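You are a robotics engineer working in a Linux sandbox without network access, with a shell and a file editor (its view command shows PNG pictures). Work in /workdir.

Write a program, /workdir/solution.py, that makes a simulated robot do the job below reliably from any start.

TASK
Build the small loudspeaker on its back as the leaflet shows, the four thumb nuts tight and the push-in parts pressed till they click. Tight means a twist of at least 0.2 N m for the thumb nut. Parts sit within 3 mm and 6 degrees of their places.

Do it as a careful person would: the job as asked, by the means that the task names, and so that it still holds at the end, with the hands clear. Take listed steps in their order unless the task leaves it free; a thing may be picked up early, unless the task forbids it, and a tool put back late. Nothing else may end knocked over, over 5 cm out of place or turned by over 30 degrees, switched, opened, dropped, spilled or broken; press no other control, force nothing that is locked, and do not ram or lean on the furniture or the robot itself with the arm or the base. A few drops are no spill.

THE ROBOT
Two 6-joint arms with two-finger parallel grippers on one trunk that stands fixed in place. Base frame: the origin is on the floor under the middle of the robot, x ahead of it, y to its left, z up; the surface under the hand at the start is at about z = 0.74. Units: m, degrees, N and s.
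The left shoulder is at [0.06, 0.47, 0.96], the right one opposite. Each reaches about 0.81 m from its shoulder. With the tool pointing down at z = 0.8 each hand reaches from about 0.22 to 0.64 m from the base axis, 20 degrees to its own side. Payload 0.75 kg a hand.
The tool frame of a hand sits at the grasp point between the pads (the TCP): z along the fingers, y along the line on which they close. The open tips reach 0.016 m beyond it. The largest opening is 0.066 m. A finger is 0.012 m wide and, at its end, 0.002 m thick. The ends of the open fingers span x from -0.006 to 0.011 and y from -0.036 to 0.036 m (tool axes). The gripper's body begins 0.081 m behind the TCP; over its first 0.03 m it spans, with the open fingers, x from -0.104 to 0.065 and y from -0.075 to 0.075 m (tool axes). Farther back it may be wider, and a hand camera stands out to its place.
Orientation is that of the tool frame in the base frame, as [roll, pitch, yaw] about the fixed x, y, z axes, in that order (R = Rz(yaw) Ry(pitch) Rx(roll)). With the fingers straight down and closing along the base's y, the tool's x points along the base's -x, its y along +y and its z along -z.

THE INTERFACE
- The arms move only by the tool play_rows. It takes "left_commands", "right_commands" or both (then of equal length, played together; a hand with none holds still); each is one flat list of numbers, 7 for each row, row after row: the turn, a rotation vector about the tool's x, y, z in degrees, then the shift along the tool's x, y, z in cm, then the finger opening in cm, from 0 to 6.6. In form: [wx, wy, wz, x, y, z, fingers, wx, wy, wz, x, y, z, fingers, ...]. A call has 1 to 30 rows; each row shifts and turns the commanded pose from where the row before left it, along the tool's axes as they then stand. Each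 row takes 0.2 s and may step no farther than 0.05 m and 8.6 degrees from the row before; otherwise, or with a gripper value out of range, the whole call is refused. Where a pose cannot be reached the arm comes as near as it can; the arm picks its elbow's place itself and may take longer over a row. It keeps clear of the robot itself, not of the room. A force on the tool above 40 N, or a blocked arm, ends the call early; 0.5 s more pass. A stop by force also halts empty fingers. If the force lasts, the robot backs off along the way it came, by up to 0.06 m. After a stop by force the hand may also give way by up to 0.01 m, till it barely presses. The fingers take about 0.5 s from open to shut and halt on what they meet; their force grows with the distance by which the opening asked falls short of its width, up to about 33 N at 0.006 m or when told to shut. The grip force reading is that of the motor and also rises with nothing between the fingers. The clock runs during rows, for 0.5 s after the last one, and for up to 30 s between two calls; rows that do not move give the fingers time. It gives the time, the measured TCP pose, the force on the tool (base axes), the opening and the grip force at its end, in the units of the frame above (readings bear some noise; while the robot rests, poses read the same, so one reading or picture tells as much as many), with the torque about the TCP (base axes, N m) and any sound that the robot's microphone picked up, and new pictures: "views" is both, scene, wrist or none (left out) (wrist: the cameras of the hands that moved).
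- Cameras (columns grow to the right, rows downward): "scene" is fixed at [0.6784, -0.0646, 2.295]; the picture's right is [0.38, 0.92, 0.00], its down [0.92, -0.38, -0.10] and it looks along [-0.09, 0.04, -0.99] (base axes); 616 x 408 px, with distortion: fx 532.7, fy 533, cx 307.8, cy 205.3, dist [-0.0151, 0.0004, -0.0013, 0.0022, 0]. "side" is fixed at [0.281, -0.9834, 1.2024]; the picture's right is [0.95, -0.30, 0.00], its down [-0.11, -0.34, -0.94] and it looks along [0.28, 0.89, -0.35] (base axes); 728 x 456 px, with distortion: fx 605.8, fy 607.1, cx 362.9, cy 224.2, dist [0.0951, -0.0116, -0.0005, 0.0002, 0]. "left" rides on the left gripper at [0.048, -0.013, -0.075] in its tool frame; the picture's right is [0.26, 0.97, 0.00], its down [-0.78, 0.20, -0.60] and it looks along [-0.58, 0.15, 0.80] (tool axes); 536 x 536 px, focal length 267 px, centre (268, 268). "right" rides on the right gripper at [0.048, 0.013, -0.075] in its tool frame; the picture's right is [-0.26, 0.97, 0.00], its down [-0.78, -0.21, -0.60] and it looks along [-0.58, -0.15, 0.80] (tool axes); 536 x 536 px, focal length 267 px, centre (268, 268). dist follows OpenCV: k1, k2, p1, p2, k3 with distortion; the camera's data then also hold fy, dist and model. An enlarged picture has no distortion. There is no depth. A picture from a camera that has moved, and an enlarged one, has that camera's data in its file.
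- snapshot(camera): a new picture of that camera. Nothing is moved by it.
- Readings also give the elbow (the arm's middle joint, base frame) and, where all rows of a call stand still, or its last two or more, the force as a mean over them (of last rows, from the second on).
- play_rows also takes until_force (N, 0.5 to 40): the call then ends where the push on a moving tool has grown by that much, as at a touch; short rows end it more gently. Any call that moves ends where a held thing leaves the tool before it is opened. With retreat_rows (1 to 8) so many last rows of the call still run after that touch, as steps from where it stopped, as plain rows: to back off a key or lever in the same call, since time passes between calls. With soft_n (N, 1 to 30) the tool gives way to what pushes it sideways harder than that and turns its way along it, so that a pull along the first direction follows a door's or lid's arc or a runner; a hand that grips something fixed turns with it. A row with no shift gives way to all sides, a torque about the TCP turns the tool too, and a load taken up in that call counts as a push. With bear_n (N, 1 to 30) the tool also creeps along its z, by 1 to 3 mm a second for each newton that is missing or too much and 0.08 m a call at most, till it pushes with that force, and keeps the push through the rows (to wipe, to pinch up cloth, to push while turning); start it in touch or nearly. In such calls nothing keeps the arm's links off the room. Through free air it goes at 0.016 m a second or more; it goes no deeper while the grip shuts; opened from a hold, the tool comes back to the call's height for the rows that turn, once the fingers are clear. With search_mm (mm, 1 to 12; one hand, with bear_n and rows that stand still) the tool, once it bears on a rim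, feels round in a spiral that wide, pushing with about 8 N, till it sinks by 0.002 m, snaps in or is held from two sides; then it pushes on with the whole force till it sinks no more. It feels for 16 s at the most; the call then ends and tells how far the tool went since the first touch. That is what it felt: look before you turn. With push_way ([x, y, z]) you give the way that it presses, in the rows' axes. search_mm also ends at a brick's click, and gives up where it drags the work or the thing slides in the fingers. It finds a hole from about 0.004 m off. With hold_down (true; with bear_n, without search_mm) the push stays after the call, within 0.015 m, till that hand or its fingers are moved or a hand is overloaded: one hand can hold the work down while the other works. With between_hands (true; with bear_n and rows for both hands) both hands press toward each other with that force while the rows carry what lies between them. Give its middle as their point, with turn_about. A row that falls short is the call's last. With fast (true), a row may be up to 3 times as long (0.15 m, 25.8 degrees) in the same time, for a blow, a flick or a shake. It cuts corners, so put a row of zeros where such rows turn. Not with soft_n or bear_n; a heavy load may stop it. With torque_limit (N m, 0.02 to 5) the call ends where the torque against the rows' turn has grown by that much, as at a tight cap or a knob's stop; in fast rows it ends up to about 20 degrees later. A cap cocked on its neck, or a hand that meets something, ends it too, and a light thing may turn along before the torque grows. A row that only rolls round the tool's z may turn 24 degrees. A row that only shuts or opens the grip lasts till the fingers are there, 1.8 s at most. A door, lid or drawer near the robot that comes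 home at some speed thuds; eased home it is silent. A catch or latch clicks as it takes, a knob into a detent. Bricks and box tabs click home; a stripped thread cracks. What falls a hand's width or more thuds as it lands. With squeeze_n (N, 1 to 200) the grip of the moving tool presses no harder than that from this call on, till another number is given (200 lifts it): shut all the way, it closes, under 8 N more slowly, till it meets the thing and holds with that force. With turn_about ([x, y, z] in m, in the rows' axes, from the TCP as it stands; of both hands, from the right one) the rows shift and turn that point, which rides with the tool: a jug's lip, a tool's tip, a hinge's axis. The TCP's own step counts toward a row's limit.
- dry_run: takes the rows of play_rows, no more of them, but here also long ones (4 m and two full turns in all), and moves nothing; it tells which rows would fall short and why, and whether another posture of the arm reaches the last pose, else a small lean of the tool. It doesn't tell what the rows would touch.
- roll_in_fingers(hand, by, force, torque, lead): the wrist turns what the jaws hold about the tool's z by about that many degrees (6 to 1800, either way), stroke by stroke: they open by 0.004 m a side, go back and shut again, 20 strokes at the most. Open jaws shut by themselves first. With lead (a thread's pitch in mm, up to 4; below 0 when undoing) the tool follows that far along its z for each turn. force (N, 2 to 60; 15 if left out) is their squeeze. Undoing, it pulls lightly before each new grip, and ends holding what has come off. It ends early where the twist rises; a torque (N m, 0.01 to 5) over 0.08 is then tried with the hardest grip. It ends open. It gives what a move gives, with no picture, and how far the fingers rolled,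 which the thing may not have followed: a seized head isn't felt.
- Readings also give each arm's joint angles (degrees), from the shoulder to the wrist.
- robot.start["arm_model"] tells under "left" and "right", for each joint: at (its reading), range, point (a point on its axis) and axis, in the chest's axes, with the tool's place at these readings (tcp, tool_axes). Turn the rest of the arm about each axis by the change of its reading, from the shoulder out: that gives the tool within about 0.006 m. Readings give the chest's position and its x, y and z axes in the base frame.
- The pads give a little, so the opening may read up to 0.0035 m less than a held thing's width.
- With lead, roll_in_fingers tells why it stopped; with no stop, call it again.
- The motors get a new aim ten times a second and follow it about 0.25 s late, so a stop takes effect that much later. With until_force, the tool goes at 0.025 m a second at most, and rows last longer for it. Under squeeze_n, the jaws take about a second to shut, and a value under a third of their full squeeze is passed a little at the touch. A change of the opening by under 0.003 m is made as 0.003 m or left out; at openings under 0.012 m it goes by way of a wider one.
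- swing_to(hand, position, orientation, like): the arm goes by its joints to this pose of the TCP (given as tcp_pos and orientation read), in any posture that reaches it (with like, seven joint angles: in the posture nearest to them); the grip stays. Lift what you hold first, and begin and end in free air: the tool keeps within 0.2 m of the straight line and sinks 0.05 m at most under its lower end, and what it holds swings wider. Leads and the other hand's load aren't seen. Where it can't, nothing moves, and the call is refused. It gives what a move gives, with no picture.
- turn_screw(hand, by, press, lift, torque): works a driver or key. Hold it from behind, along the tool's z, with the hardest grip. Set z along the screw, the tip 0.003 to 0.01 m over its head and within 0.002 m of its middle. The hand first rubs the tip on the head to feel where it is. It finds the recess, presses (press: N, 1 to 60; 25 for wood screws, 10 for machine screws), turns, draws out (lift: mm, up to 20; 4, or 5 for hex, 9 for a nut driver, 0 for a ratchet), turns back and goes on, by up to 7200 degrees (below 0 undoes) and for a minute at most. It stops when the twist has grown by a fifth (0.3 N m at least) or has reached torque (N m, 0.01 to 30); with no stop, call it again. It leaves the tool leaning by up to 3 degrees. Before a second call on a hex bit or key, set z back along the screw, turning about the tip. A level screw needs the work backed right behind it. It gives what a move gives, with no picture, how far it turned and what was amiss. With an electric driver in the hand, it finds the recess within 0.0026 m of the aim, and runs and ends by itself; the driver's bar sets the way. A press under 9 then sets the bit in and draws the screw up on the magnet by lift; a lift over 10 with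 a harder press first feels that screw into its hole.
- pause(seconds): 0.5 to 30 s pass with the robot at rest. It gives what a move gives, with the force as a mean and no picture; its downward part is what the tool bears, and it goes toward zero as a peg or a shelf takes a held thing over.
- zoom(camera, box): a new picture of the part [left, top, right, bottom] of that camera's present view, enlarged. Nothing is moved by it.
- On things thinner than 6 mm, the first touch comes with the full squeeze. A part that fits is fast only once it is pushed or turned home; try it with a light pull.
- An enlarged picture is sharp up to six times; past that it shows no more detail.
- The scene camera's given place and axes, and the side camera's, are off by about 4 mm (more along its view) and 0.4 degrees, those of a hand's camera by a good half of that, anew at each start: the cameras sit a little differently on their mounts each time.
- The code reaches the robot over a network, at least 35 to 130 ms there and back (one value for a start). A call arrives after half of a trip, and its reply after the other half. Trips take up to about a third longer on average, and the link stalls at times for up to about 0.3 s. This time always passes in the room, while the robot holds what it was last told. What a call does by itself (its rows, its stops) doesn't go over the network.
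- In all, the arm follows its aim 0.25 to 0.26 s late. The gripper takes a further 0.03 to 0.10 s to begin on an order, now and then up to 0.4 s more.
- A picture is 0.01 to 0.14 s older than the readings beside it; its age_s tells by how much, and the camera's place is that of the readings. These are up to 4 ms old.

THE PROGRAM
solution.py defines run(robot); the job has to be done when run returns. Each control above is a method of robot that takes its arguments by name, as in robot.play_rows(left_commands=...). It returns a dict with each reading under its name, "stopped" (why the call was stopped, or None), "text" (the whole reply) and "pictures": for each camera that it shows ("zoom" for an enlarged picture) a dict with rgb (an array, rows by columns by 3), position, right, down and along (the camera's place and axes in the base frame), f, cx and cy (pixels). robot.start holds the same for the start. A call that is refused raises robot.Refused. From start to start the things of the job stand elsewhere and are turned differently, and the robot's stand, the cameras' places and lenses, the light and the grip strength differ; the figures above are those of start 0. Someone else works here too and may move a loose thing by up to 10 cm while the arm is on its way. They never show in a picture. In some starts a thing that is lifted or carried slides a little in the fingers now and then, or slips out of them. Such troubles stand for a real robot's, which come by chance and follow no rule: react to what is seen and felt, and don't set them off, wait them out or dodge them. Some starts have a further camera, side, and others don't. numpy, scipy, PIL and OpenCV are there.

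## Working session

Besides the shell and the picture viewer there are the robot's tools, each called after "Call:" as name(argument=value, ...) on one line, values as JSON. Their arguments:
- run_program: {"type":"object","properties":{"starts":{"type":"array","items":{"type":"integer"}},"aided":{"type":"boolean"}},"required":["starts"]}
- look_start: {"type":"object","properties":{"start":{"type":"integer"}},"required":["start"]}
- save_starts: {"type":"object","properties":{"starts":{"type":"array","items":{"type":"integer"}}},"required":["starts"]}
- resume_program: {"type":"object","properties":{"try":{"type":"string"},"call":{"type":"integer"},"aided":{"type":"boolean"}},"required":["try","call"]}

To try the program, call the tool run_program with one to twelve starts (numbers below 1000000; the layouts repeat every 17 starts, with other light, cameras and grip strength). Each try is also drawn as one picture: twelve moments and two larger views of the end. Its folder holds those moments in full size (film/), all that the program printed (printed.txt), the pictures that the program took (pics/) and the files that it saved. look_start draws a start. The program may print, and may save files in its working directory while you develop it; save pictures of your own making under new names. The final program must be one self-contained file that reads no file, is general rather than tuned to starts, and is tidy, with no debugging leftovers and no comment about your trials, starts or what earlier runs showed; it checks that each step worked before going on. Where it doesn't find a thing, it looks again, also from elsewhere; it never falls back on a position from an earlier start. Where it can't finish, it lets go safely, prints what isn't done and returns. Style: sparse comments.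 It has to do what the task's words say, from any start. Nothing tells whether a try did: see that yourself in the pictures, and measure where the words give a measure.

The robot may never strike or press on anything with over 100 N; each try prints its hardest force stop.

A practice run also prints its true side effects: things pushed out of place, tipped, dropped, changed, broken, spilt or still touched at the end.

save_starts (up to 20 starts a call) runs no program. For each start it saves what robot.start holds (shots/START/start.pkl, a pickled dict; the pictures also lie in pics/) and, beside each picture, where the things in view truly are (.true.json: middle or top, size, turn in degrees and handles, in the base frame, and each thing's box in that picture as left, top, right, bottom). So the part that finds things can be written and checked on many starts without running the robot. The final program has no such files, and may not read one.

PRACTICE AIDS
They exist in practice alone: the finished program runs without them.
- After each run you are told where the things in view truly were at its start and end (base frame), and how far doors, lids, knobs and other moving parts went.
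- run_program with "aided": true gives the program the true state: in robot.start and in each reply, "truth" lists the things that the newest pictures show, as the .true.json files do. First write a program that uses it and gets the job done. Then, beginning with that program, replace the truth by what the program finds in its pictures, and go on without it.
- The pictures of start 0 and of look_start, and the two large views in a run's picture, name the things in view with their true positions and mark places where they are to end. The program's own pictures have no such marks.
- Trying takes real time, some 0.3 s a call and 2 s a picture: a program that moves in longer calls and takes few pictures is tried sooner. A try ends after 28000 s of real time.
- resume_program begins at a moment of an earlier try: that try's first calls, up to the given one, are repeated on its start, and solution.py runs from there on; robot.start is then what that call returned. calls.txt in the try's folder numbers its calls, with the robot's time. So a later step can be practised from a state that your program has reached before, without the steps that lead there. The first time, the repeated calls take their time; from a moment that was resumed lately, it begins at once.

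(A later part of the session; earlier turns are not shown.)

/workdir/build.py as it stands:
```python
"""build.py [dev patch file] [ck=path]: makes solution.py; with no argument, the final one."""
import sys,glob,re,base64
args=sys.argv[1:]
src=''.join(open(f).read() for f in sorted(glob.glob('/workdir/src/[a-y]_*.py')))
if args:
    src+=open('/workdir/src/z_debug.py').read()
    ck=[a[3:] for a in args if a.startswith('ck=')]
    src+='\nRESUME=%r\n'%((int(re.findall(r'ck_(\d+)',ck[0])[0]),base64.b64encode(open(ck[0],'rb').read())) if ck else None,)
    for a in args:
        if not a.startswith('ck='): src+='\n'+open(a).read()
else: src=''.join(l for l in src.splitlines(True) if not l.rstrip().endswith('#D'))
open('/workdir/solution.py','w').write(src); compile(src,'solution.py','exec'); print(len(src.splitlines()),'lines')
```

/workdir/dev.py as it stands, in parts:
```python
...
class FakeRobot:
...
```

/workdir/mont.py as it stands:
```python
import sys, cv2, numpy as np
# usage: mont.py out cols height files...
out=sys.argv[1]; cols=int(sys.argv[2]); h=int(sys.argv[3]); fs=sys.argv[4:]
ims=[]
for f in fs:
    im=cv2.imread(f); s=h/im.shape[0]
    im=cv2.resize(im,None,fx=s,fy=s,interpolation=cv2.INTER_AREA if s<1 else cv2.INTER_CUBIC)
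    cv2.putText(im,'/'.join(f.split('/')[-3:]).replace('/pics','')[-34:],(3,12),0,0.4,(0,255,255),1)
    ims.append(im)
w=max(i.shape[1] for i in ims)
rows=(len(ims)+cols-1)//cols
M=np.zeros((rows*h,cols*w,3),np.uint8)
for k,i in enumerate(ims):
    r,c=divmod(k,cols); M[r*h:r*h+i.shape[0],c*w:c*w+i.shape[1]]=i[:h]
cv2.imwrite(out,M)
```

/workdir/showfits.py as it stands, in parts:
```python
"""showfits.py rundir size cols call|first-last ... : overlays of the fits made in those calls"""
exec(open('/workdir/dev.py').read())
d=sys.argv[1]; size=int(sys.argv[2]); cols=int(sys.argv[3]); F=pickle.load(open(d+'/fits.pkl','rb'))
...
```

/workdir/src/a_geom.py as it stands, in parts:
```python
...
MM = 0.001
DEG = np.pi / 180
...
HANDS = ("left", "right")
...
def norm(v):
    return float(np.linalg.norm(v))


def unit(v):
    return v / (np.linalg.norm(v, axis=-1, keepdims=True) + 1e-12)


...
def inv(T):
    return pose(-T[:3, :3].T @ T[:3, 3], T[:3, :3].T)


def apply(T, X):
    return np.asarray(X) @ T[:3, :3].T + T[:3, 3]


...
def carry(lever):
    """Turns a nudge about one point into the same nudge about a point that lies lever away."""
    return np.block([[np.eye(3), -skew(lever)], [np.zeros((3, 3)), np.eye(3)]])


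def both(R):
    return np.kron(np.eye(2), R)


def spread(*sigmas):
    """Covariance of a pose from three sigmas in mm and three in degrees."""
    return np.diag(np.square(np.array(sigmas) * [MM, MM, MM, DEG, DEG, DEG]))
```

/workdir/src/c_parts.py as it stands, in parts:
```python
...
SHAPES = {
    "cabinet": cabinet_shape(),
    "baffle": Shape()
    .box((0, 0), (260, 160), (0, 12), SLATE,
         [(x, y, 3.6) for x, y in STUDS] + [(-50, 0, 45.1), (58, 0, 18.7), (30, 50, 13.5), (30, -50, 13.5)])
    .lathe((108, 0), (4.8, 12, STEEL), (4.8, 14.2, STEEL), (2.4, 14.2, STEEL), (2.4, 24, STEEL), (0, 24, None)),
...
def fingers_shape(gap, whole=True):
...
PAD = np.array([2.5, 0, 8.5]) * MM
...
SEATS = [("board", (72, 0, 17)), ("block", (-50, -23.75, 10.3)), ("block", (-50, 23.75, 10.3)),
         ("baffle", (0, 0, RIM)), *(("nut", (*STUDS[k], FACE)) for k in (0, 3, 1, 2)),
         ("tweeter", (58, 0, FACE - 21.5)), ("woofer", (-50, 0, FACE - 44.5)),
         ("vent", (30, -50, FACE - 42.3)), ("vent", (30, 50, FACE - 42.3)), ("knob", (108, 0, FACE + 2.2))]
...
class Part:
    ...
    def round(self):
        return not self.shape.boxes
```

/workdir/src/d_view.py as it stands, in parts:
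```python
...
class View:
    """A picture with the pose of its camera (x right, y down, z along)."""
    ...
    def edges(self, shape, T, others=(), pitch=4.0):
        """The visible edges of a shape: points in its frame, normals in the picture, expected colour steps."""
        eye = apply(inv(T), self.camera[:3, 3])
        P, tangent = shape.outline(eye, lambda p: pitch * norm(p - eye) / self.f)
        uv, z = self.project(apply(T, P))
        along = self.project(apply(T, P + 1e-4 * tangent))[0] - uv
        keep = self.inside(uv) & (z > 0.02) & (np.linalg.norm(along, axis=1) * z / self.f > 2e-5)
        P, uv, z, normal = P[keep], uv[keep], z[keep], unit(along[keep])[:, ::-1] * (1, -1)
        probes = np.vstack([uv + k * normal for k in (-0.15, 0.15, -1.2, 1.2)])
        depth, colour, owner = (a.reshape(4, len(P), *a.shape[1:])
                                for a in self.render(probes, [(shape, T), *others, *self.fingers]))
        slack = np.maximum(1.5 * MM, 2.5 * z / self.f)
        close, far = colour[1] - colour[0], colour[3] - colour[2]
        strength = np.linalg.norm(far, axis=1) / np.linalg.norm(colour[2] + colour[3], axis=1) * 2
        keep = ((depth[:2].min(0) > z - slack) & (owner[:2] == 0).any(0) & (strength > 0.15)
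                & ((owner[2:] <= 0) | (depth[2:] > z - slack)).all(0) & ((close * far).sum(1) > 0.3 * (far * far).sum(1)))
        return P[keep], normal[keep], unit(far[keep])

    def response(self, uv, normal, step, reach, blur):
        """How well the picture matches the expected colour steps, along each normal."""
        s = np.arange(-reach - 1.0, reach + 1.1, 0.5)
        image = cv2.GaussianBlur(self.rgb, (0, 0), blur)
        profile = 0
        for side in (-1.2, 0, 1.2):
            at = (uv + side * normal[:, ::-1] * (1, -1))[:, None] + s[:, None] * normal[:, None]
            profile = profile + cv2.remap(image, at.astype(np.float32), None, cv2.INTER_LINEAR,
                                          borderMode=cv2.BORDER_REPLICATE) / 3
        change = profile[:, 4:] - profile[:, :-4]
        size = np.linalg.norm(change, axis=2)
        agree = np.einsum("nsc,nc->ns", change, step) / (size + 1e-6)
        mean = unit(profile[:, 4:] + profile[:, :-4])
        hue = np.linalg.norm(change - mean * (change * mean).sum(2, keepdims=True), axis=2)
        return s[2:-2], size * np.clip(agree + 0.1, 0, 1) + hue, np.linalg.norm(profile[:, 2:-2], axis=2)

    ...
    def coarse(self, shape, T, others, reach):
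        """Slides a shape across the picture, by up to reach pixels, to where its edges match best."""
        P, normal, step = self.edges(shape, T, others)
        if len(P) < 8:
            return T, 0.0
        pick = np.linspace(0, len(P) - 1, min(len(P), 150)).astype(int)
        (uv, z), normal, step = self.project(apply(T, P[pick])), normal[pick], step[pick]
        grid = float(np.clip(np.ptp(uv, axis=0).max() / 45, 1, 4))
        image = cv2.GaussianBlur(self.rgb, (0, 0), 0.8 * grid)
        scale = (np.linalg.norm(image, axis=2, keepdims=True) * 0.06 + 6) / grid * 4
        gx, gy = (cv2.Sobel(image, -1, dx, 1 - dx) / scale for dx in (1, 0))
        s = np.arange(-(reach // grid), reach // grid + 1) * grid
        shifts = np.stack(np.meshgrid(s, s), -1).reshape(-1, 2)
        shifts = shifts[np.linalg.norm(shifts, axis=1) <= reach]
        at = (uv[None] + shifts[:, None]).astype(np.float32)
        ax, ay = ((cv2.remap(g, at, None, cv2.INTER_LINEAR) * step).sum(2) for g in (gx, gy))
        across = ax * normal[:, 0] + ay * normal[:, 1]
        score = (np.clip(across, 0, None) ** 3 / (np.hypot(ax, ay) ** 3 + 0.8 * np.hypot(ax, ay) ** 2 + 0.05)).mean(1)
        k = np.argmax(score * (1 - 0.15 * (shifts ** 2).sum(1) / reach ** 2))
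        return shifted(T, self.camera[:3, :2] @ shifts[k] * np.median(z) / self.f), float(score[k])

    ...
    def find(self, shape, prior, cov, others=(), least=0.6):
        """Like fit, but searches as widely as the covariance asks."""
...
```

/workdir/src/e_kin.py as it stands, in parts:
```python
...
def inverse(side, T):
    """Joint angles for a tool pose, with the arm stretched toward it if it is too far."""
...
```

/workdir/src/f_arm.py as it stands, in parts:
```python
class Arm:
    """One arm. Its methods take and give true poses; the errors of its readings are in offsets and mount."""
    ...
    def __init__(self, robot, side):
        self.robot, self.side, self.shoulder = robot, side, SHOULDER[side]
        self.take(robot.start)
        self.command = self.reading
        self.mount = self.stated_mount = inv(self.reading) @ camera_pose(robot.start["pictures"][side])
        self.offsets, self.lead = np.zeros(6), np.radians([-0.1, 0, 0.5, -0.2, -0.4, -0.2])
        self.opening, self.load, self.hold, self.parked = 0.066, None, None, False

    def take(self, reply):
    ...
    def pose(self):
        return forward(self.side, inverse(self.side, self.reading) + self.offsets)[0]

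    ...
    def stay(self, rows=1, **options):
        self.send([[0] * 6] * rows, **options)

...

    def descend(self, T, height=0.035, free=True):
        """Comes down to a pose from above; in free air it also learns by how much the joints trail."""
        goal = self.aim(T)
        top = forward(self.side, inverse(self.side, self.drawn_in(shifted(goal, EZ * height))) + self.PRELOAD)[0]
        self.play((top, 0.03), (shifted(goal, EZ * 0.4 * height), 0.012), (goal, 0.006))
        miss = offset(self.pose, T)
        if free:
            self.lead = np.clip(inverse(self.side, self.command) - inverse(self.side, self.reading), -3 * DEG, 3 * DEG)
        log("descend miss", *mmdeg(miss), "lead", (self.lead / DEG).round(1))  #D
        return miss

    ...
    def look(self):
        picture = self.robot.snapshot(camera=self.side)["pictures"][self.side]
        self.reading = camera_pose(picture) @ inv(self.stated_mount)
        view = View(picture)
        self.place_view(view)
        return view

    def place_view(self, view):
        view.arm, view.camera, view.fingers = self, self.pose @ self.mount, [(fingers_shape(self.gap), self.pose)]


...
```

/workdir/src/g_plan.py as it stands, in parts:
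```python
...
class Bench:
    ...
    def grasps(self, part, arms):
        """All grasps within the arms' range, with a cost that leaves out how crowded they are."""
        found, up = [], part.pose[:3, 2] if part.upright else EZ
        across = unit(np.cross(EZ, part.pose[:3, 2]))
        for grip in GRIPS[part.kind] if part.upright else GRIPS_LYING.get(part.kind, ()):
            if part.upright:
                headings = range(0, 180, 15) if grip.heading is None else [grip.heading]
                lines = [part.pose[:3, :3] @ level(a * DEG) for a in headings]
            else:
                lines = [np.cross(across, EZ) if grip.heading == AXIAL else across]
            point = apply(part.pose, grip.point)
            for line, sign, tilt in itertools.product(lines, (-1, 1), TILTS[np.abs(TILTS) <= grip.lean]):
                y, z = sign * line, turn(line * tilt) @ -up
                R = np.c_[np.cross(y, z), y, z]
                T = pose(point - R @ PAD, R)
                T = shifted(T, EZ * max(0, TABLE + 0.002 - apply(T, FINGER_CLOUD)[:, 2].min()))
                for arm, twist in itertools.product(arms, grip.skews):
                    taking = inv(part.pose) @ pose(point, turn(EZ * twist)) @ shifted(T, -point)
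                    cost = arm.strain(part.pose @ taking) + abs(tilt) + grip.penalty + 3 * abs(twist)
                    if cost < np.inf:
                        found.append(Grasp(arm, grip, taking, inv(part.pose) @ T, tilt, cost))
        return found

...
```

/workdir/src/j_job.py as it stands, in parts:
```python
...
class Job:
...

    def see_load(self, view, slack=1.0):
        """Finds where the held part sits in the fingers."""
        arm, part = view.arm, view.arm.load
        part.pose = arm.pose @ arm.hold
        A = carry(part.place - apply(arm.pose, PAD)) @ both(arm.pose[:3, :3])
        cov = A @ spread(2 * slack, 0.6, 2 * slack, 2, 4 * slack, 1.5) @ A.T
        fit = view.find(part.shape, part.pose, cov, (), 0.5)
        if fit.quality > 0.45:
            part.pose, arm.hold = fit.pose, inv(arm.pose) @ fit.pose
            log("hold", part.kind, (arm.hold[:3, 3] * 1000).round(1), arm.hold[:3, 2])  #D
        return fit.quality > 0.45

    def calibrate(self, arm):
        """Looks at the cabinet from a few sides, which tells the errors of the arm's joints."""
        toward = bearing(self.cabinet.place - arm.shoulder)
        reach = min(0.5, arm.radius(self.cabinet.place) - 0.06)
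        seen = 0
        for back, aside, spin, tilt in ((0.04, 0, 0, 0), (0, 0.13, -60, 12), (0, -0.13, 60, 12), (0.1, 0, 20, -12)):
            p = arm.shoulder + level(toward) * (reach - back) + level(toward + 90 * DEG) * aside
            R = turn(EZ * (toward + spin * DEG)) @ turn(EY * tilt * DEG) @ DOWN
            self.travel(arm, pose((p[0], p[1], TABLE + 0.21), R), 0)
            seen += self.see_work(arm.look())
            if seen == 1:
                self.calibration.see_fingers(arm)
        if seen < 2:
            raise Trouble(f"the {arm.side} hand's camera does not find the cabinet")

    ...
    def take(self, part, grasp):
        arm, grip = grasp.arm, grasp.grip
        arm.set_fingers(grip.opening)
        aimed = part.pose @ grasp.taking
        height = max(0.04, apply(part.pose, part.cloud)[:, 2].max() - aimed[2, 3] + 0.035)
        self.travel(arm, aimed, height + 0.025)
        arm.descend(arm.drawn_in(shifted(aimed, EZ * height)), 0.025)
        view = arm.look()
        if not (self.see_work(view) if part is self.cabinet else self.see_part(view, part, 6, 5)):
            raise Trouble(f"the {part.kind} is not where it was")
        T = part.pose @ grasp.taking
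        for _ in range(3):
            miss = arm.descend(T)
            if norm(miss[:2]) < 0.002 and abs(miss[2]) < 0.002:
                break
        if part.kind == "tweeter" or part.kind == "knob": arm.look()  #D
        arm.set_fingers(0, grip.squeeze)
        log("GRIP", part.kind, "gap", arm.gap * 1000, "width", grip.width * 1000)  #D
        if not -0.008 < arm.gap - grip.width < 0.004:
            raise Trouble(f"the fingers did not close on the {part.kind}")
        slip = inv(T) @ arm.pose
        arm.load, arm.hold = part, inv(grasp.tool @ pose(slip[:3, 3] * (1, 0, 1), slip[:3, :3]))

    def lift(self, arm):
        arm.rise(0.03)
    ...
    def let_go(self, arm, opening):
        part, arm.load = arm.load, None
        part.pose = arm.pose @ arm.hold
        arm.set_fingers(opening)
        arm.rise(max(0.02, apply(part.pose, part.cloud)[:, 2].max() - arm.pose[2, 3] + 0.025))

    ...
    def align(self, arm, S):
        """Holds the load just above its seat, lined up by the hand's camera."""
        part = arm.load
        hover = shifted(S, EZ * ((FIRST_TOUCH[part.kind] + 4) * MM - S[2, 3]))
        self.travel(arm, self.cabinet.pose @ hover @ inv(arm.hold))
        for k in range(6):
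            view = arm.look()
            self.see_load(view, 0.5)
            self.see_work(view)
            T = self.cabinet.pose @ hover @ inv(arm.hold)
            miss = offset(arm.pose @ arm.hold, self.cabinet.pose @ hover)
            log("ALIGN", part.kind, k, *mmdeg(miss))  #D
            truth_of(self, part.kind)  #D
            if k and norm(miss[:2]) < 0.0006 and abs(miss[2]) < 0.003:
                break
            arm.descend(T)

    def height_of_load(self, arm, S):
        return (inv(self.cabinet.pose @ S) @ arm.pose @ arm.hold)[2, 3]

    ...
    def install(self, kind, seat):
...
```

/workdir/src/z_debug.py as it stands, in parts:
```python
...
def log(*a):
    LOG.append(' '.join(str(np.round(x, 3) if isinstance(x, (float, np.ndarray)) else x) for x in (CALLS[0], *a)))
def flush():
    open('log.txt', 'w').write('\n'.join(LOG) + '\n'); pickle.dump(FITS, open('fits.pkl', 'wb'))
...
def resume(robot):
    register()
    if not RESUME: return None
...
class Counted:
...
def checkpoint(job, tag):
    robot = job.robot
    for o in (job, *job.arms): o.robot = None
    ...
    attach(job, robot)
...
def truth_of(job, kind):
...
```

View /tmp/m.png

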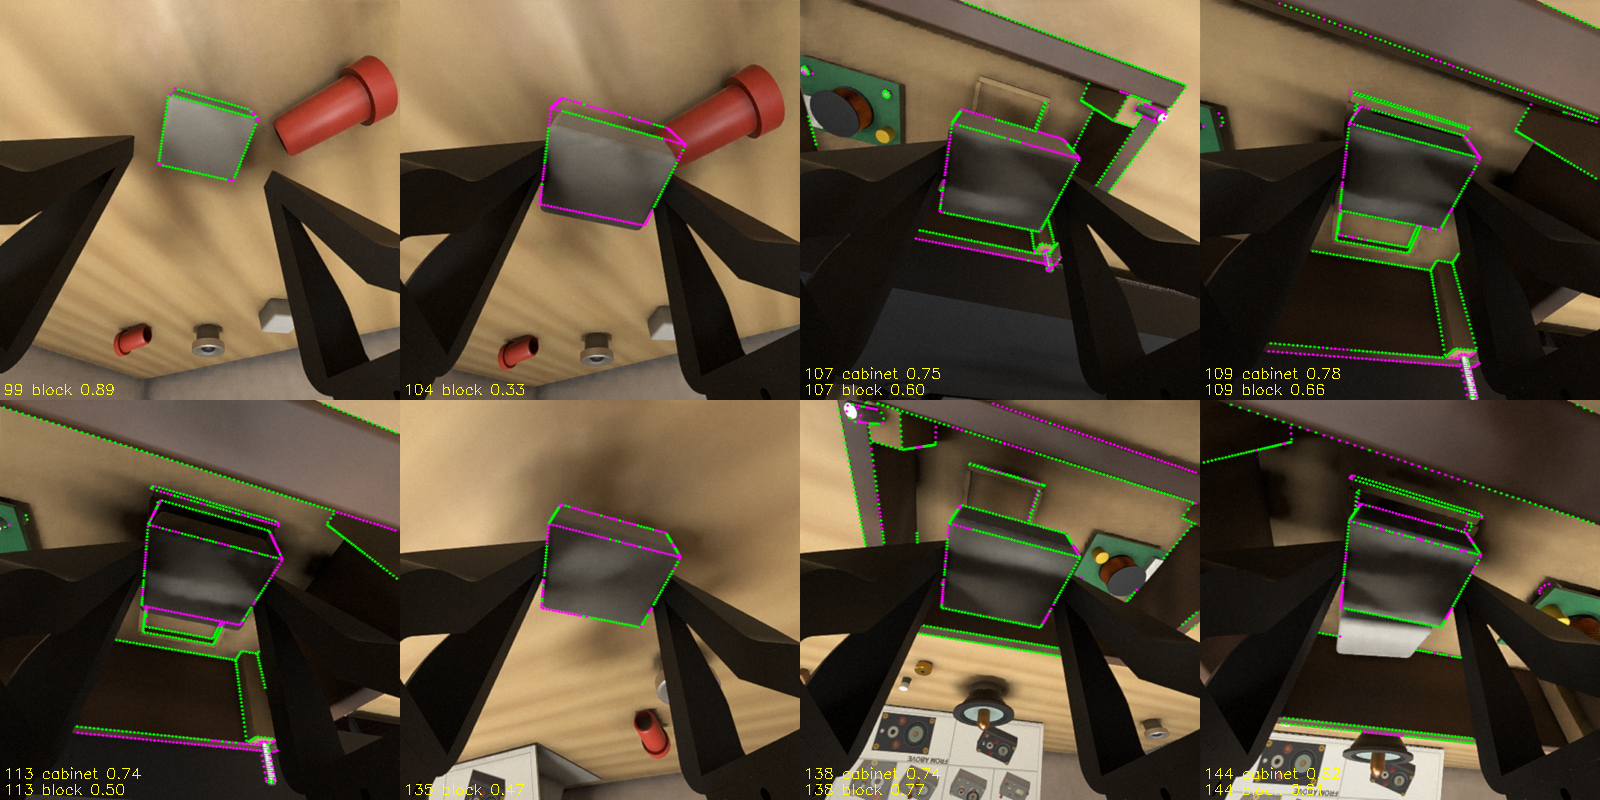

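```bash
cd /workdir && python3 - <<'E'
import re
def sub(f,a,b,n=1):
    s=open(f).read(); assert a in s,(f,a); open(f,'w').write(s.replace(a,b,n))
# polarity-free edges for foam
sub('src/d_view.py','''        return P[keep], normal[keep], unit(far[keep])
''','''        # In shadow the grey foam may be darker or lighter than anything, so no step is expected of it.
        return P[keep], normal[keep], unit(far[keep]) * (shape is not SHAPES["block"])
''')
sub('src/d_view.py','''        agree = np.einsum("nsc,nc->ns", change, step) / (size + 1e-6)
''','''        agree = np.einsum("nsc,nc->ns", change, step) / (size + 1e-6) if step.any() else 0.7
''')
sub('src/d_view.py','''        ax, ay = ((cv2.remap(g, at, None, cv2.INTER_LINEAR) * step).sum(2) for g in (gx, gy))
        across = ax * normal[:, 0] + ay * normal[:, 1]
''','''        ax, ay = ((cv2.remap(g, at, None, cv2.INTER_LINEAR) * (step if step.any() else (0.8, 0.5, 0.2))).sum(2)
                  for g in (gx, gy))
        across = ax * normal[:, 0] + ay * normal[:, 1]
        across = across if step.any() else np.abs(across)
''')
s=open('src/j_job.py').read()
a=s.index('    def see_load'); b=s.index('    def calibrate')
s=s[:a]+'''    def see_load(self, view):
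        """Finds where the held part sits in the fingers; it may have slid since it was taken."""
        arm, part = view.arm, view.arm.load
        part.pose = expected = arm.pose @ arm.taken
        A = carry(part.place - apply(arm.pose, PAD)) @ both(arm.pose[:3, :3])
        others = self.bench.others(view, part)
        fit = view.find(part.shape, expected, A @ spread(1.2, 0.5, 1, 1, 1.5, 1) @ A.T, others, 0.5)
        if fit.quality < 0.75:
            slid = view.find(part.shape, expected, A @ spread(4, 0.8, 4, 3, 8, 3) @ A.T, others)
            if slid.quality > max(fit.quality + 0.12, 0.55):
                fit, arm.taken = slid, inv(arm.pose) @ slid.pose
                log("SLID")  #D
        if fit.quality > 0.45:
            arm.hold = inv(arm.pose) @ fit.pose
            log("hold", part.kind, (arm.hold[:3, 3] * 1000).round(1), arm.hold[:3, 2])  #D
        part.pose = arm.pose @ arm.hold
        return fit.quality > 0.45

'''+s[b:]
s=s.replace('self.see_load(view, 0.5)','self.see_load(view)')
s=s.replace('''        arm.load, arm.hold = part, inv(grasp.tool @ pose(slip[:3, 3] * (1, 0, 1), slip[:3, :3]))
''','''        arm.load, arm.hold = part, inv(grasp.tool @ pose(slip[:3, 3] * (1, 0, 1), slip[:3, :3]))
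        arm.taken = arm.hold
''')
s=s.replace('''        if part.kind == "tweeter" or part.kind == "knob": arm.look()  #D
''','')
s=s.replace('''            if k and norm(miss[:2]) < 0.0006 and abs(miss[2]) < 0.003:
                break
            arm.descend(T)
''','''            if k and norm(miss[:2]) < (0.0005 + 0.0001 * k) and abs(miss[2]) < 0.003:
                break
            arm.descend(T, learning=1 / (1 + 0.5 * k))
''')
open('src/j_job.py','w').write(s)
sub('src/f_arm.py','''    def descend(self, T, height=0.035, free=True):
        """Comes down to a pose from above; in free air it also learns by how much the joints trail."""
''','''    def descend(self, T, height=0.035, learning=0.8):
        """Comes down to a pose from above, and learns by how much the joints trail."""
''')
sub('src/f_arm.py','''        if free:
            self.lead = np.clip(inverse(self.side, self.command) - inverse(self.side, self.reading), -3 * DEG, 3 * DEG)
''','''        trail = np.clip(inverse(self.side, self.command) - inverse(self.side, self.reading), -3 * DEG, 3 * DEG)
        self.lead = self.lead + learning * (trail - self.lead)
''')
sub('src/f_arm.py','self.opening, self.load, self.hold, self.parked = 0.066, None, None, False','self.opening, self.parked = 0.066, False\n        self.load = self.hold = self.taken = None')
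sub('src/g_plan.py','T = pose(point - R @ PAD, R)','T = pose(point - R @ (PAD * (part.kind != "nut", 1, 1)), R)')
E
cat > x2.py <<'E'
def finish(self, arm, S, grip):
    part = arm.load
    arm.look(); truth_of(self, part.kind)
    if part.kind == 'nut':
        checkpoint(self, 'nut on stud')
        arm.stay(6, bear_n=4); log('BORE', self.height_of_load(arm, S) * 1000)
        arm.look(); truth_of(self, part.kind)
        for k in range(4):
            r = self.robot.roll_in_fingers(hand=arm.side, by=720, lead=0.8, force=15, torque=0.3); arm.take(r)
            log('ROLL', self.height_of_load(arm, S) * 1000); arm.look(); truth_of(self, part.kind)
    self.let_go(arm, grip.opening)
    arm.look(); truth_of(self, part.kind); truth_of(self,'cabinet')
Job.finish = finish
def run(robot):
    robot = Counted(robot)
    try:
        job = resume(robot)
        for kind, seat in SEATS[4:5]:
            checkpoint(job, kind)
            job.install(kind, np.array(seat) * MM)
        checkpoint(job, 'end')
    except Exception: log(traceback.format_exc()); print(traceback.format_exc()[-300:])
    flush()
E
python3 build.py x2.py ck=runs/011_start9/ck_206.pkl; tail -3 runs/011_start9/calls.txt
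```

```text
1287 lines
204 275.9 s play_rows
205 276.7 s play_rows
206 276.8 s snapshot
```

Call:
resume_program(try="011_start9", call=206, aided=true)

```text
start 9: the program ran to its end; ended at 442 s after 40 calls; force stops 0; side effects: none; picture: runs/012_start9/film.png
truly, at the start (base frame, m): speaker cabinet middle [0.399, -0.079, 0.785], turned 85.0 degrees; damping block middle [0.394, 0.107, 0.752], turned -69.0 degrees; damping block middle [0.519, 0.455, 0.752], turned 46.0 degrees; speaker baffle middle [0.694, -0.46, 0.765], turned 69.0 degrees; crossover board middle [0.572, 0.258, 0.752], turned -22.0 degrees; thumb nut middle [0.555, -0.074, 0.747], turned 54.0 degrees; thumb nut middle [0.513, -0.283, 0.747], turned 57.0 degrees; thumb nut middle [0.357, -0.319, 0.747], turned 135.0 degrees; thumb nut middle [0.382, -0.488, 0.747], turned 175.0 degrees; woofer middle [0.606, 0.043, 0.775], turned -156.0 degrees; tweeter middle [0.64, 0.46, 0.756], turned 1.0 degrees; bass vent middle [0.734, 0.394, 0.755], turned 175.0 degrees; bass vent middle [0.313, 0.211, 0.755], turned 2.0 degrees; level knob middle [0.614, -0.103, 0.749], turned 90.0 degrees; baffle rest middle [0.683, -0.38, 0.747], turned -94.0 degrees
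truly, at the end (base frame, m): speaker cabinet middle [0.299, 0.017, 0.785], turned 91.0 degrees; damping block middle [0.323, -0.033, 0.762], turned 91.0 degrees; damping block middle [0.276, -0.033, 0.762], turned 91.0 degrees; speaker baffle middle [0.298, 0.017, 0.824], turned 91.0 degrees; crossover board middle [0.298, 0.089, 0.77], turned 91.0 degrees; thumb nut middle [0.555, -0.074, 0.747], turned 54.0 degrees; thumb nut middle [0.364, -0.096, 0.836], turned 92.0 degrees; thumb nut middle [0.357, -0.319, 0.747], turned 135.0 degrees; thumb nut middle [0.382, -0.488, 0.747], turned 175.0 degrees; woofer middle [0.606, 0.043, 0.775], turned -156.0 degrees; tweeter middle [0.64, 0.46, 0.756], turned 1.0 degrees; bass vent middle [0.734, 0.394, 0.755], turned 175.0 degrees; bass vent middle [0.404, 0.218, 0.755], turned -81.0 degrees; level knob middle [0.614, -0.103, 0.749], turned 90.0 degrees; baffle rest middle [0.684, -0.382, 0.747], turned -94.0 degrees
```

```bash
cd /workdir && grep -v "offsets" runs/012_start9/log.txt | awk '!/TRUTH nut/ || /0\.8[2-9]/' | cut -c1-330
```

```text
206 CHECKPOINT nut
206 INSTALL nut right [ 0.511 -0.284  0.74 ]
207 call right 277.8 [294.7  48.1 863.5] 47.1 [-0.1, -2.0, -5.8] 
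208 call right 278.7 [294.4  47.5 868.4] 47.1 [1.0, 1.5, -5.3] 
209 call right 279.4 [294.7  48.4 871.9] 47.1 [2.6, 5.3, -6.5] 
210 call right 282.4 [ 509.4 -278.3  856.5] 47.1 [14.6, 6.9, -2.0] 
211 call right 284.4 [ 515.4 -274.9  806.2] 47.1 [2.3, 0.8, 4.8] 
211 descend miss [1.8 1.8 8.8] [0.3 -0.6 -0.1] lead [-0.  -0.6  0.2 -0.3 -0.5 -0. ]
212 fit 0 nut q 0.79 n 70 [-1.7 2.7 -1.4] [-0.0 -0.0 0.0]
213 call right 286.6 [ 512.1 -273.4  758.5] 47.1 [1.3, 2.1, 3.2] 
213 descend miss [0.5 0.3 2.5] [0.1 -0.3 -0.1] lead [-0.  -0.3  0.1 -0.2 -0.4 -0.1]
214 call right 288.8 [ 511.1 -274.2  755.9] 47.3 [-3.1, -1.1, 8.5] 
214 descend miss [-0.5 -0.5 -0.1] [-0.1 -0.1 -0.0] lead [-0.1 -0.2 -0.1 -0.1 -0.3 -0.3]
215 call right 290.4 [ 511.2 -275.3  755.8] 25.7 [-8.9, -3.9, 8.7] 
215 GRIP nut gap 25.7 width 26.8
216 call right 291.3 [ 504.1 -278.8  777.9] 25.7 [-0.8, -0.7, -7.6] 
217 call right 292.1 [ 505.1 -278.7  785.1] 25.7 [-0.5, -0.4, -6.9] 
218 fit 1 nut q 0.7 n 99 [0.8 -0.7 -0.3] [0.1 0.4 -0.0]
218 fit 2 nut q 0.79 n 97 [0.4 -0.4 -0.1] [1.9 2.8 -0.2]
218 hold nut [-0.5 -0.1 18.7] [-0.008  0.001 -1.   ]
219 call right 294.7 [368.9 -83.1 885.3] 25.7 [0.7, 0.0, -7.1] 
220 fit 3 nut q 0.58 n 102 [-0.1 0.6 0.3] [0.1 0.1 -0.0]
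220 fit 4 nut q 0.62 n 101 [-0.5 0.9 0.0] [1.2 2.8 -0.2]
220 hold nut [-0.1 -0.2 18. ] [ 0.002 -0.002 -1.   ]
220 fit 5 baffle q 0.8 n 355 [0.6 0.9 0.9] [0.0 0.1 -0.1]
220 ALIGN nut 0 [-2.0 -5.3 33.0] [-2.3 2.5 -0.7]
220 TRUTH nut [0.369, -0.09, 0.877] -155.0 3 [0.869, 0.885]
221 call right 297.5 [371.1 -77.8 852.9] 25.7 [0.8, 1.2, 4.8] 
221 descend miss [0.6 -0.6 0.3] [-0.1 -0.1 0.1] lead [-0.  -0.2 -0.1  0.2 -0.3 -0.3]
222 fit 6 nut q 0.64 n 103 [-0.0 0.3 0.8] [-0.0 0.1 -0.0]
222 fit 7 nut q 0.74 n 101 [0.1 -0.4 1.5] [-3.3 -0.2 -0.1]
222 hold nut [ 0.2 -0.1 17.5] [ 0.    -0.003 -1.   ]
222 fit 8 baffle q 0.75 n 327 [0.3 -0.2 0.7] [-0.1 0.0 -0.0]
222 ALIGN nut 1 [1.7 0.5 0.5] [-0.4 -0.1 0.1]
222 TRUTH nut [0.373, -0.085, 0.844] -154.0 0 [0.837, 0.851]
223 call right 300.2 [370.3 -75.5 851.8] 25.7 [0.6, 0.9, 3.3] 
223 descend miss [-0.2 1.7 -0.4] [0.3 0.1 0.1] lead [-0.1 -0.3  0.  -0.  -0.2 -0.2]
224 fit 9 nut q 0.62 n 103 [-0.0 0.3 0.9] [0.0 0.2 -0.0]
224 fit 10 nut q 0.69 n 102 [0.3 -0.8 2.1] [-3.9 -1.2 -0.1]
224 hold nut [ 0.2 -0.1 17.5] [ 0.002 -0.004 -1.   ]
224 fit 11 baffle q 0.73 n 282 [-0.2 0.3 0.2] [-0.1 0.0 0.1]
224 ALIGN nut 2 [0.8 2.6 -0.4] [0.2 0.4 0.0]
224 TRUTH nut [0.372, -0.082, 0.843] -154.0 1 [0.836, 0.85]
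225 call right 302.9 [370.3 -76.1 851.7] 25.7 [0.5, 1.8, 5.2] 
225 descend miss [0.0 0.5 -0.2] [-0.1 -0.1 0.1] lead [-0.1 -0.3  0.1  0.  -0.2 -0.2]
226 fit 12 nut q 0.66 n 103 [-0.0 0.3 0.8] [0.1 0.2 -0.0]
226 fit 13 nut q 0.71 n 102 [0.4 -0.6 1.7] [-3.9 -1.5 -0.1]
226 hold nut [ 0.2 -0.1 17.6] [ 0.002 -0.003 -1.   ]
226 fit 14 baffle q 0.75 n 336 [0.0 -0.2 0.6] [-0.1 0.0 -0.0]
226 ALIGN nut 3 [0.8 2.1 -0.9] [-0.3 -0.0 0.2]
226 TRUTH nut [0.372, -0.083, 0.843] -154.0 0 [0.836, 0.85]
227 call right 305.6 [370.1 -77.4 851.4] 25.7 [0.5, 2.1, 3.7] 
227 descend miss [-0.3 -0.2 -1.0] [-0.1 0.2 0.0] lead [-0.1 -0.4  0.1  0.  -0.3 -0.2]
228 fit 15 nut q 0.65 n 103 [-0.1 0.3 0.9] [0.2 0.1 -0.0]
228 fit 16 nut q 0.63 n 102 [0.4 -0.7 2.1] [-2.9 -2.0 0.0]
228 hold nut [ 0.2 -0.  17.5] [ 0.003 -0.001 -1.   ]
228 fit 17 baffle q 0.76 n 334 [0.0 -0.1 0.4] [-0.1 0.0 -0.0]
228 ALIGN nut 4 [0.3 1.2 -1.2] [-0.2 0.2 0.1]
228 TRUTH nut [0.371, -0.084, 0.843] -154.0 0 [0.836, 0.85]
229 call right 308.3 [370.9 -77.3 851.7] 25.7 [-2.5, -1.2, 3.3] 
229 descend miss [0.4 -0.2 -0.6] [-0.1 0.0 0.2] lead [-0.1 -0.4  0.1  0.  -0.3 -0.1]
230 fit 18 nut q 0.63 n 103 [-0.0 0.3 0.9] [0.1 0.1 -0.0]
230 fit 19 nut q 0.65 n 101 [0.3 -0.5 1.8] [-3.0 -1.0 -0.1]
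230 hold nut [ 0.2 -0.1 17.5] [ 0.002 -0.001 -1.   ]
230 fit 20 baffle q 0.75 n 330 [0.1 -0.2 0.3] [-0.0 0.0 -0.0]
230 ALIGN nut 5 [1.3 0.7 -0.7] [-0.4 0.2 0.2]
230 TRUTH nut [0.372, -0.084, 0.843] -154.0 0 [0.836, 0.85]
231 call right 311.1 [369.6 -78.3 849.8] 25.7 [1.4, 3.2, 3.8] 
231 descend miss [-0.8 -1.0 -2.4] [-0.2 0.0 -0.2] lead [-0.1 -0.4  0.   0.1 -0.2 -0.2]
232 call right 312.2 [370.4 -77.2 844.9] 25.7 [0.8, 1.8, 13.0] 
232 SUNK nut 3.645
233 TRUTH nut [0.372, -0.084, 0.837] -156.0 0 [0.83, 0.844]
233 CHECKPOINT nut on stud
234 call right 314.1 [370.3 -77.3 844.9] 25.7 [-1.7, -1.9, 6.9] 
234 BORE 3.645
235 TRUTH nut [0.372, -0.084, 0.837] -156.0 0 [0.83, 0.844]
236 call right 395.6 [374.8 -72.9 839.8] 66.0 [1.0, 0.6, 0.8] 
236 ROLL -1.232
237 TRUTH nut [0.371, -0.087, 0.836] 171.0 0 [0.829, 0.843]
238 call right 435.3 [374.4 -71.1 839.4] 0.7 [4.3, 2.4, 2.9] 
238 ROLL -1.568
239 TRUTH nut [0.364, -0.096, 0.836] 92.0 0 [0.829, 0.843]
240 call right 437.5 [374.4 -71.1 839.4] 0.7 [2.7, 2.6, 3.3] 
240 ROLL -1.568
241 TRUTH nut [0.364, -0.096, 0.836] 92.0 0 [0.829, 0.843]
242 call right 439.7 [374.3 -71.1 839.4] 0.7 [1.9, 2.1, 3.3] 
242 ROLL -1.569
243 TRUTH nut [0.364, -0.096, 0.836] 92.0 0 [0.829, 0.843]
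244 call right 441.0 [373.4 -70.2 839.6] 47.1 [1.4, 1.3, 1.6] 
245 call right 441.9 [370.6 -73.8 860.8] 47.1 [1.2, 0.5, -6.5] 
246 TRUTH nut [0.364, -0.096, 0.836] 92.0 0 [0.829, 0.843]
246 TRUTH cabinet [0.299, 0.017, 0.785] 91.0 0 [0.74, 0.831]
246 CHECKPOINT end
```

```bash
cd /workdir && tail -42 runs/012_start9/calls.txt | tail -14; python3 showfits.py runs/012_start9 400 3 218 222 230; cp /tmp/m.png /tmp/a.png; ls runs/012_start9/pics | grep png | tail -8; python3 mont.py /tmp/b.png 4 400 $(ls runs/012_start9/pics/*.png | tail -7 | head -4); python3 -c "
import cv2,numpy as np
a=cv2.imread('/tmp/a.png');b=cv2.imread('/tmp/b.png');w=max(a.shape[1],b.shape[1])
p=lambda i:np.pad(i,((0,0),(0,w-i.shape[1]),(0,0)));cv2.imwrite('/tmp/m.png',np.vstack([p(a),p(b)]))"
```

```text
233 312.3 s snapshot
234 314.1 s play_rows
235 314.2 s snapshot
236 395.6 s roll_in_fingers
237 395.6 s snapshot
238 435.3 s roll_in_fingers
239 435.4 s snapshot
240 437.5 s roll_in_fingers
241 437.6 s snapshot
242 439.7 s roll_in_fingers
243 439.8 s snapshot
244 441.0 s play_rows
245 441.9 s play_rows
246 442.1 s snapshot
268_right.png
271_right.png
273_right.png
276_right.png
279_right.png
281_right.png
283_right.png
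286_right.png
```

View /tmp/m.png

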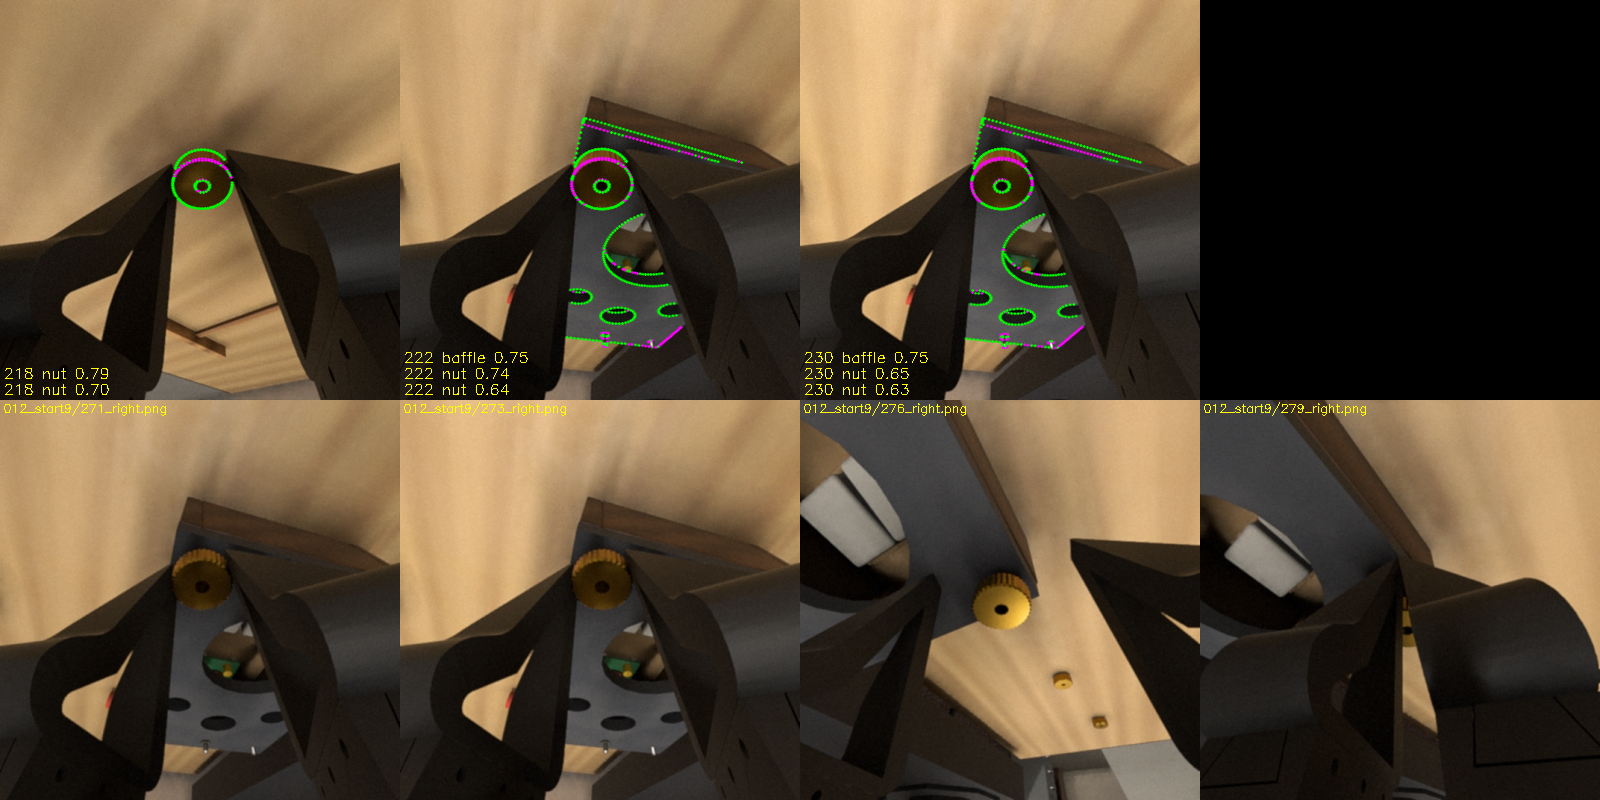

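```bash
cd /workdir && cat > x2.py <<'E'
def run(robot):
    robot = Counted(robot)
    try:
        job = resume(robot); arm = job.arms[1]
        for k in range(4):
            r = robot.roll_in_fingers(hand=arm.side, by=180, lead=0.8, force=15, torque=0.3); arm.take(r)
            log(r['text'].replace('\n',' | ')[:900] if k==0 else r['text'][-300:].replace('\n',' | '), r['right_joint angles'], r['right_ft_torque'])
            if k==0: log([x for x in r if x!='pictures'])
            arm.look(); truth_of(job, 'nut'); truth_of(job,'cabinet')
    except Exception: log(traceback.format_exc()); print(traceback.format_exc()[-300:])
    flush()
E
python3 build.py x2.py ck=runs/012_start9/ck_233.pkl
```

```text
1275 lines
```

Call:
resume_program(try="012_start9", call=233, aided=true)

```text
start 9: the program ran to its end; ended at 465 s after 8 calls; force stops 0; side effects: monitor baffle is still touched; monitor nut1 is still touched; picture: runs/013_start9/film.png
truly, at the start (base frame, m): speaker cabinet middle [0.399, -0.079, 0.785], turned 85.0 degrees; damping block middle [0.394, 0.107, 0.752], turned -69.0 degrees; damping block middle [0.519, 0.455, 0.752], turned 46.0 degrees; speaker baffle middle [0.694, -0.46, 0.765], turned 69.0 degrees; crossover board middle [0.572, 0.258, 0.752], turned -22.0 degrees; thumb nut middle [0.555, -0.074, 0.747], turned 54.0 degrees; thumb nut middle [0.513, -0.283, 0.747], turned 57.0 degrees; thumb nut middle [0.357, -0.319, 0.747], turned 135.0 degrees; thumb nut middle [0.382, -0.488, 0.747], turned 175.0 degrees; woofer middle [0.606, 0.043, 0.775], turned -156.0 degrees; tweeter middle [0.64, 0.46, 0.756], turned 1.0 degrees; bass vent middle [0.734, 0.394, 0.755], turned 175.0 degrees; bass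 vent middle [0.313, 0.211, 0.755], turned 2.0 degrees; level knob middle [0.614, -0.103, 0.749], turned 90.0 degrees; baffle rest middle [0.683, -0.38, 0.747], turned -94.0 degrees
truly, at the end (base frame, m): speaker cabinet middle [0.303, 0.025, 0.785], turned 93.0 degrees; damping block middle [0.33, -0.024, 0.765], turned 92.0 degrees; damping block middle [0.283, -0.026, 0.762], turned 93.0 degrees; speaker baffle middle [0.302, 0.025, 0.824], turned 93.0 degrees; crossover board middle [0.298, 0.097, 0.77], turned 93.0 degrees; thumb nut middle [0.555, -0.074, 0.747], turned 54.0 degrees; thumb nut middle [0.373, -0.085, 0.836], turned -28.0 degrees; thumb nut middle [0.357, -0.319, 0.747], turned 135.0 degrees; thumb nut middle [0.382, -0.488, 0.747], turned 175.0 degrees; woofer middle [0.606, 0.043, 0.775], turned -156.0 degrees; tweeter middle [0.64, 0.46, 0.756], turned 1.0 degrees; bass vent middle [0.734, 0.394, 0.755], turned 175.0 degrees; bass vent middle [0.404, 0.218, 0.755], turned -81.0 degrees; level knob middle [0.614, -0.103, 0.749], turned 90.0 degrees; baffle rest middle [0.684, -0.382, 0.747], turned -94.0 degrees
```

```bash
cd /workdir && grep -v "offsets" runs/013_start9/log.txt | awk '!/TRUTH nut/ || /0\.8[2-9]/' | cut -c1-1200
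```

```text
234 call right 320.1 [371.3 -79.4 839.9] 40.3 [-2.1, -1.3, 5.0] 
234 time_s: 320.1 | left_tcp_pos: [0.0598, 0.1819, 0.9854] | left_orientation: [-179.4, -0.9, 88.5] | left_ft_force: [-0.3, -1.1, 0.2] | left_mean force: [0.08, -0.51, 0.01] | left_ft_torque: [0.01, -0.01, 0.03] | left_finger_gap: 0.0656 | left_grip_force: 0.0 | left_joint angles: [89.7, -10.7, 0.0, 116.3, 0.6, 75.4, -2.0] | left_elbow: [0.0599, 0.4671, 1.2661] | right_tcp_pos: [0.3713, -0.0794, 0.8399] | right_orientation: [177.6, 1.2, 123.3] | right_ft_force: [-2.1, -1.3, 5.0] | right_mean force: [-0.14, -0.36, 5.78] | right_ft_torque: [0.13, 0.04, -0.01] | right_finger_gap: 0.0403 | right_grip_force: 0.1 | right_joint angles: [52.2, 35.5, 0.0, 80.3, -2.1, 62.3, 109.8] | right_elbow: [0.196, -0.2939, 1.17] | chest position: [0.0, -0.0, 0.9599] | chest axes: [[1.0, 0.0, 0.0001], [0.0, 1.0, 0.0], [-0.0001, 0.0, 1.0]] | fingers rolled: 180.0 | strokes: 2 [52.2, 35.5, 0.0, 80.3, -2.1, 62.3, 109.8] [0.13, 0.04, -0.01]
234 ['stopped', 'text', 'time_s', 'left_tcp_pos', 'left_orientation', 'left_ft_force', 'left_mean force', 'left_ft_torque', 'left_finger_gap', 'left_grip_force', 'left_joint angles', 'left_elbow', 'right_tcp_pos', 'right_orientation', 'right_ft_force', 'right_mean force', 'right_ft_torque', 'right_finger_gap', 'right_grip_force', 'right_joint angles', 'right_elbow', 'chest position', 'chest axes', 'fingers rolled', 'strokes', 'truth']
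235 TRUTH nut [0.372, -0.084, 0.836] 12.0 0 [0.829, 0.843]
235 TRUTH cabinet [0.302, 0.026, 0.785] 93.0 0 [0.74, 0.831]
236 call right 394.2 [375.3 -76.7 839.8] 66.0 [-5.3, -7.4, 0.4] 
236 ue: [0.24, -0.14, 0.0] | right_finger_gap: 0.066 | right_grip_force: 0.1 | right_joint angles: [51.7, 37.5, 0.0, 76.6, -1.2, 65.8, 175.3] | right_elbow: [0.2018, -0.29, 1.1621] | chest position: [0.0, -0.0, 0.9599] | chest axes: [[1.0, 0.0, 0.0], [0.0, 1.0, 0.0], [0.0, 0.0, 1.0]] | fingers rolled: 43.0 | strokes: 4 [51.7, 37.5, 0.0, 76.6, -1.2, 65.8, 175.3] [0.24, -0.14, 0.0]
237 TRUTH nut [0.372, -0.085, 0.836] -29.0 0 [0.829, 0.843]
237 TRUTH cabinet [0.302, 0.025, 0.785] 93.0 0 [0.74, 0.831]
238 call right 463.0 [375.4 -77.3 838.3] 32.6 [4.1, 4.9, 3.4] 
238  | right_grip_force: 11.9 | right_joint angles: [51.6, 39.0, 0.0, 74.1, -1.0, 68.9, 120.1] | right_elbow: [0.2058, -0.286, 1.1558] | chest position: [-0.0001, -0.0, 0.9599] | chest axes: [[1.0, 0.0, 0.0001], [0.0, 1.0, 0.0], [-0.0001, 0.0, 1.0]] | fingers rolled: 2.0 | strokes: 2 | stopped: the grip shut on nothing [51.6, 39.0, 0.0, 74.1, -1.0, 68.9, 120.1] [-0.27, 0.23, -0.1]
239 TRUTH nut [0.373, -0.085, 0.836] -28.0 0 [0.829, 0.843]
239 TRUTH cabinet [0.303, 0.025, 0.785] 93.0 0 [0.74, 0.831]
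240 call right 465.2 [375.4 -77.4 838.4] 32.1 [5.9, 6.9, 5.7] 
240 _force: 16.3 | right_joint angles: [51.6, 39.0, 0.0, 74.1, -1.2, 68.9, 120.7] | right_elbow: [0.2058, -0.286, 1.1558] | chest position: [-0.0001, -0.0, 0.9599] | chest axes: [[1.0, 0.0, 0.0001], [0.0, 1.0, 0.0], [-0.0001, 0.0, 1.0]] | fingers rolled: 0.0 | strokes: 0 | stopped: the jaws are shut, and hold nothing [51.6, 39.0, 0.0, 74.1, -1.2, 68.9, 120.7] [-0.36, 0.28, -0.16]
241 TRUTH nut [0.373, -0.085, 0.836] -28.0 0 [0.829, 0.843]
241 TRUTH cabinet [0.303, 0.025, 0.785] 93.0 0 [0.74, 0.831]
```

```bash
cd /workdir && for f in runs/*/log.txt; do echo $f; grep -A1 "fingers" $f | grep offsets; done; cat > /tmp/t.py <<'E'
exec(open('/workdir/dev.py').read())
log_fit=lambda *a:None
for n in range(17):
    r=FakeRobot(n); out=[]
    for side in HANDS:
        arm=Arm(r,side); v=View(r.start['pictures'][side]); arm.place_view(v); v.fingers=[]
        f=v.find(fingers_shape(arm.gap,False),arm.pose,spread(2.5,2.5,3,.3,.3,.3))
        out+=[round(f.quality,2),(inv(arm.pose)@f.pose)[:3,3]*1000]
    print(n,*out)
E
python3 /tmp/t.py
```

```text
runs/011_start14/log.txt
4 offsets left [ 0.4  0.   0.2  0.5  1.8 -0.7] [-0.3 -0.1 0.7]
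14 offsets right [ 0.1 -0.3 -0.1  2.5 -1.2  1. ] [-0.0 -0.0 1.2]
runs/011_start9/log.txt
4 offsets left [ 0.3 -0.1  0.   0.3  0.2 -1.2] [-2.4 0.1 3.9]
14 offsets right [-0.9 -0.2  0.   1.9  1.8 -1. ] [-1.1 -2.4 3.4]
runs/012_start9/log.txt
runs/013_start9/log.txt
0 0.95 [ 2.28 -2.01 -0.21] 0.88 [-1.37 -3.2   0.63]
1 1.0 [-0.14  0.43  0.52] 1.0 [ 0.72 -0.53 -0.11]
2 0.92 [-2.8  -1.94  2.2 ] 0.93 [-1.73  1.07 -0.79]
3 0.97 [-2.41  1.35 -1.72] 0.98 [1.53 1.38 1.19]
4 0.96 [ 1.8  -2.4  -2.71] 0.76 [-1.63 -3.88  0.77]
5 0.97 [ 2.05 -2.73 -0.02] 0.98 [-0.88  1.9   1.17]
6 0.96 [ 0.38 -0.01  0.14] 0.99 [1.6  2.47 1.31]
7 0.9 [ 0.78 -0.47  4.85] 0.91 [-3.92  1.24  2.1 ]
8 0.99 [-1.37  1.77  0.69] 0.91 [ 1.46  1.12 -0.47]
9 0.93 [ 2.47 -0.12 -3.99] 1.0 [ 0.92  2.56 -3.89]
10 0.87 [-0.83 -1.57  1.82] 0.86 [ 1.22 -0.89  0.76]
11 0.97 [ 1.11  2.67 -2.17] 0.96 [ 2.9  -2.9  -2.73]
12 0.98 [-5.08 -0.74  4.31] 0.97 [0.25 0.68 1.22]
13 0.95 [-1.49  0.13  2.91] 0.95 [-1.58  2.29  1.47]
14 0.96 [ 0.2   0.15 -0.77] 0.9 [-0.11  0.14 -1.3 ]
15 0.89 [-0.39  1.27 -1.81] 0.84 [-0.4   1.25  0.7 ]
16 0.81 [ 3.13 -3.8  -3.22] 0.86 [-0.85  1.7   2.47]
```

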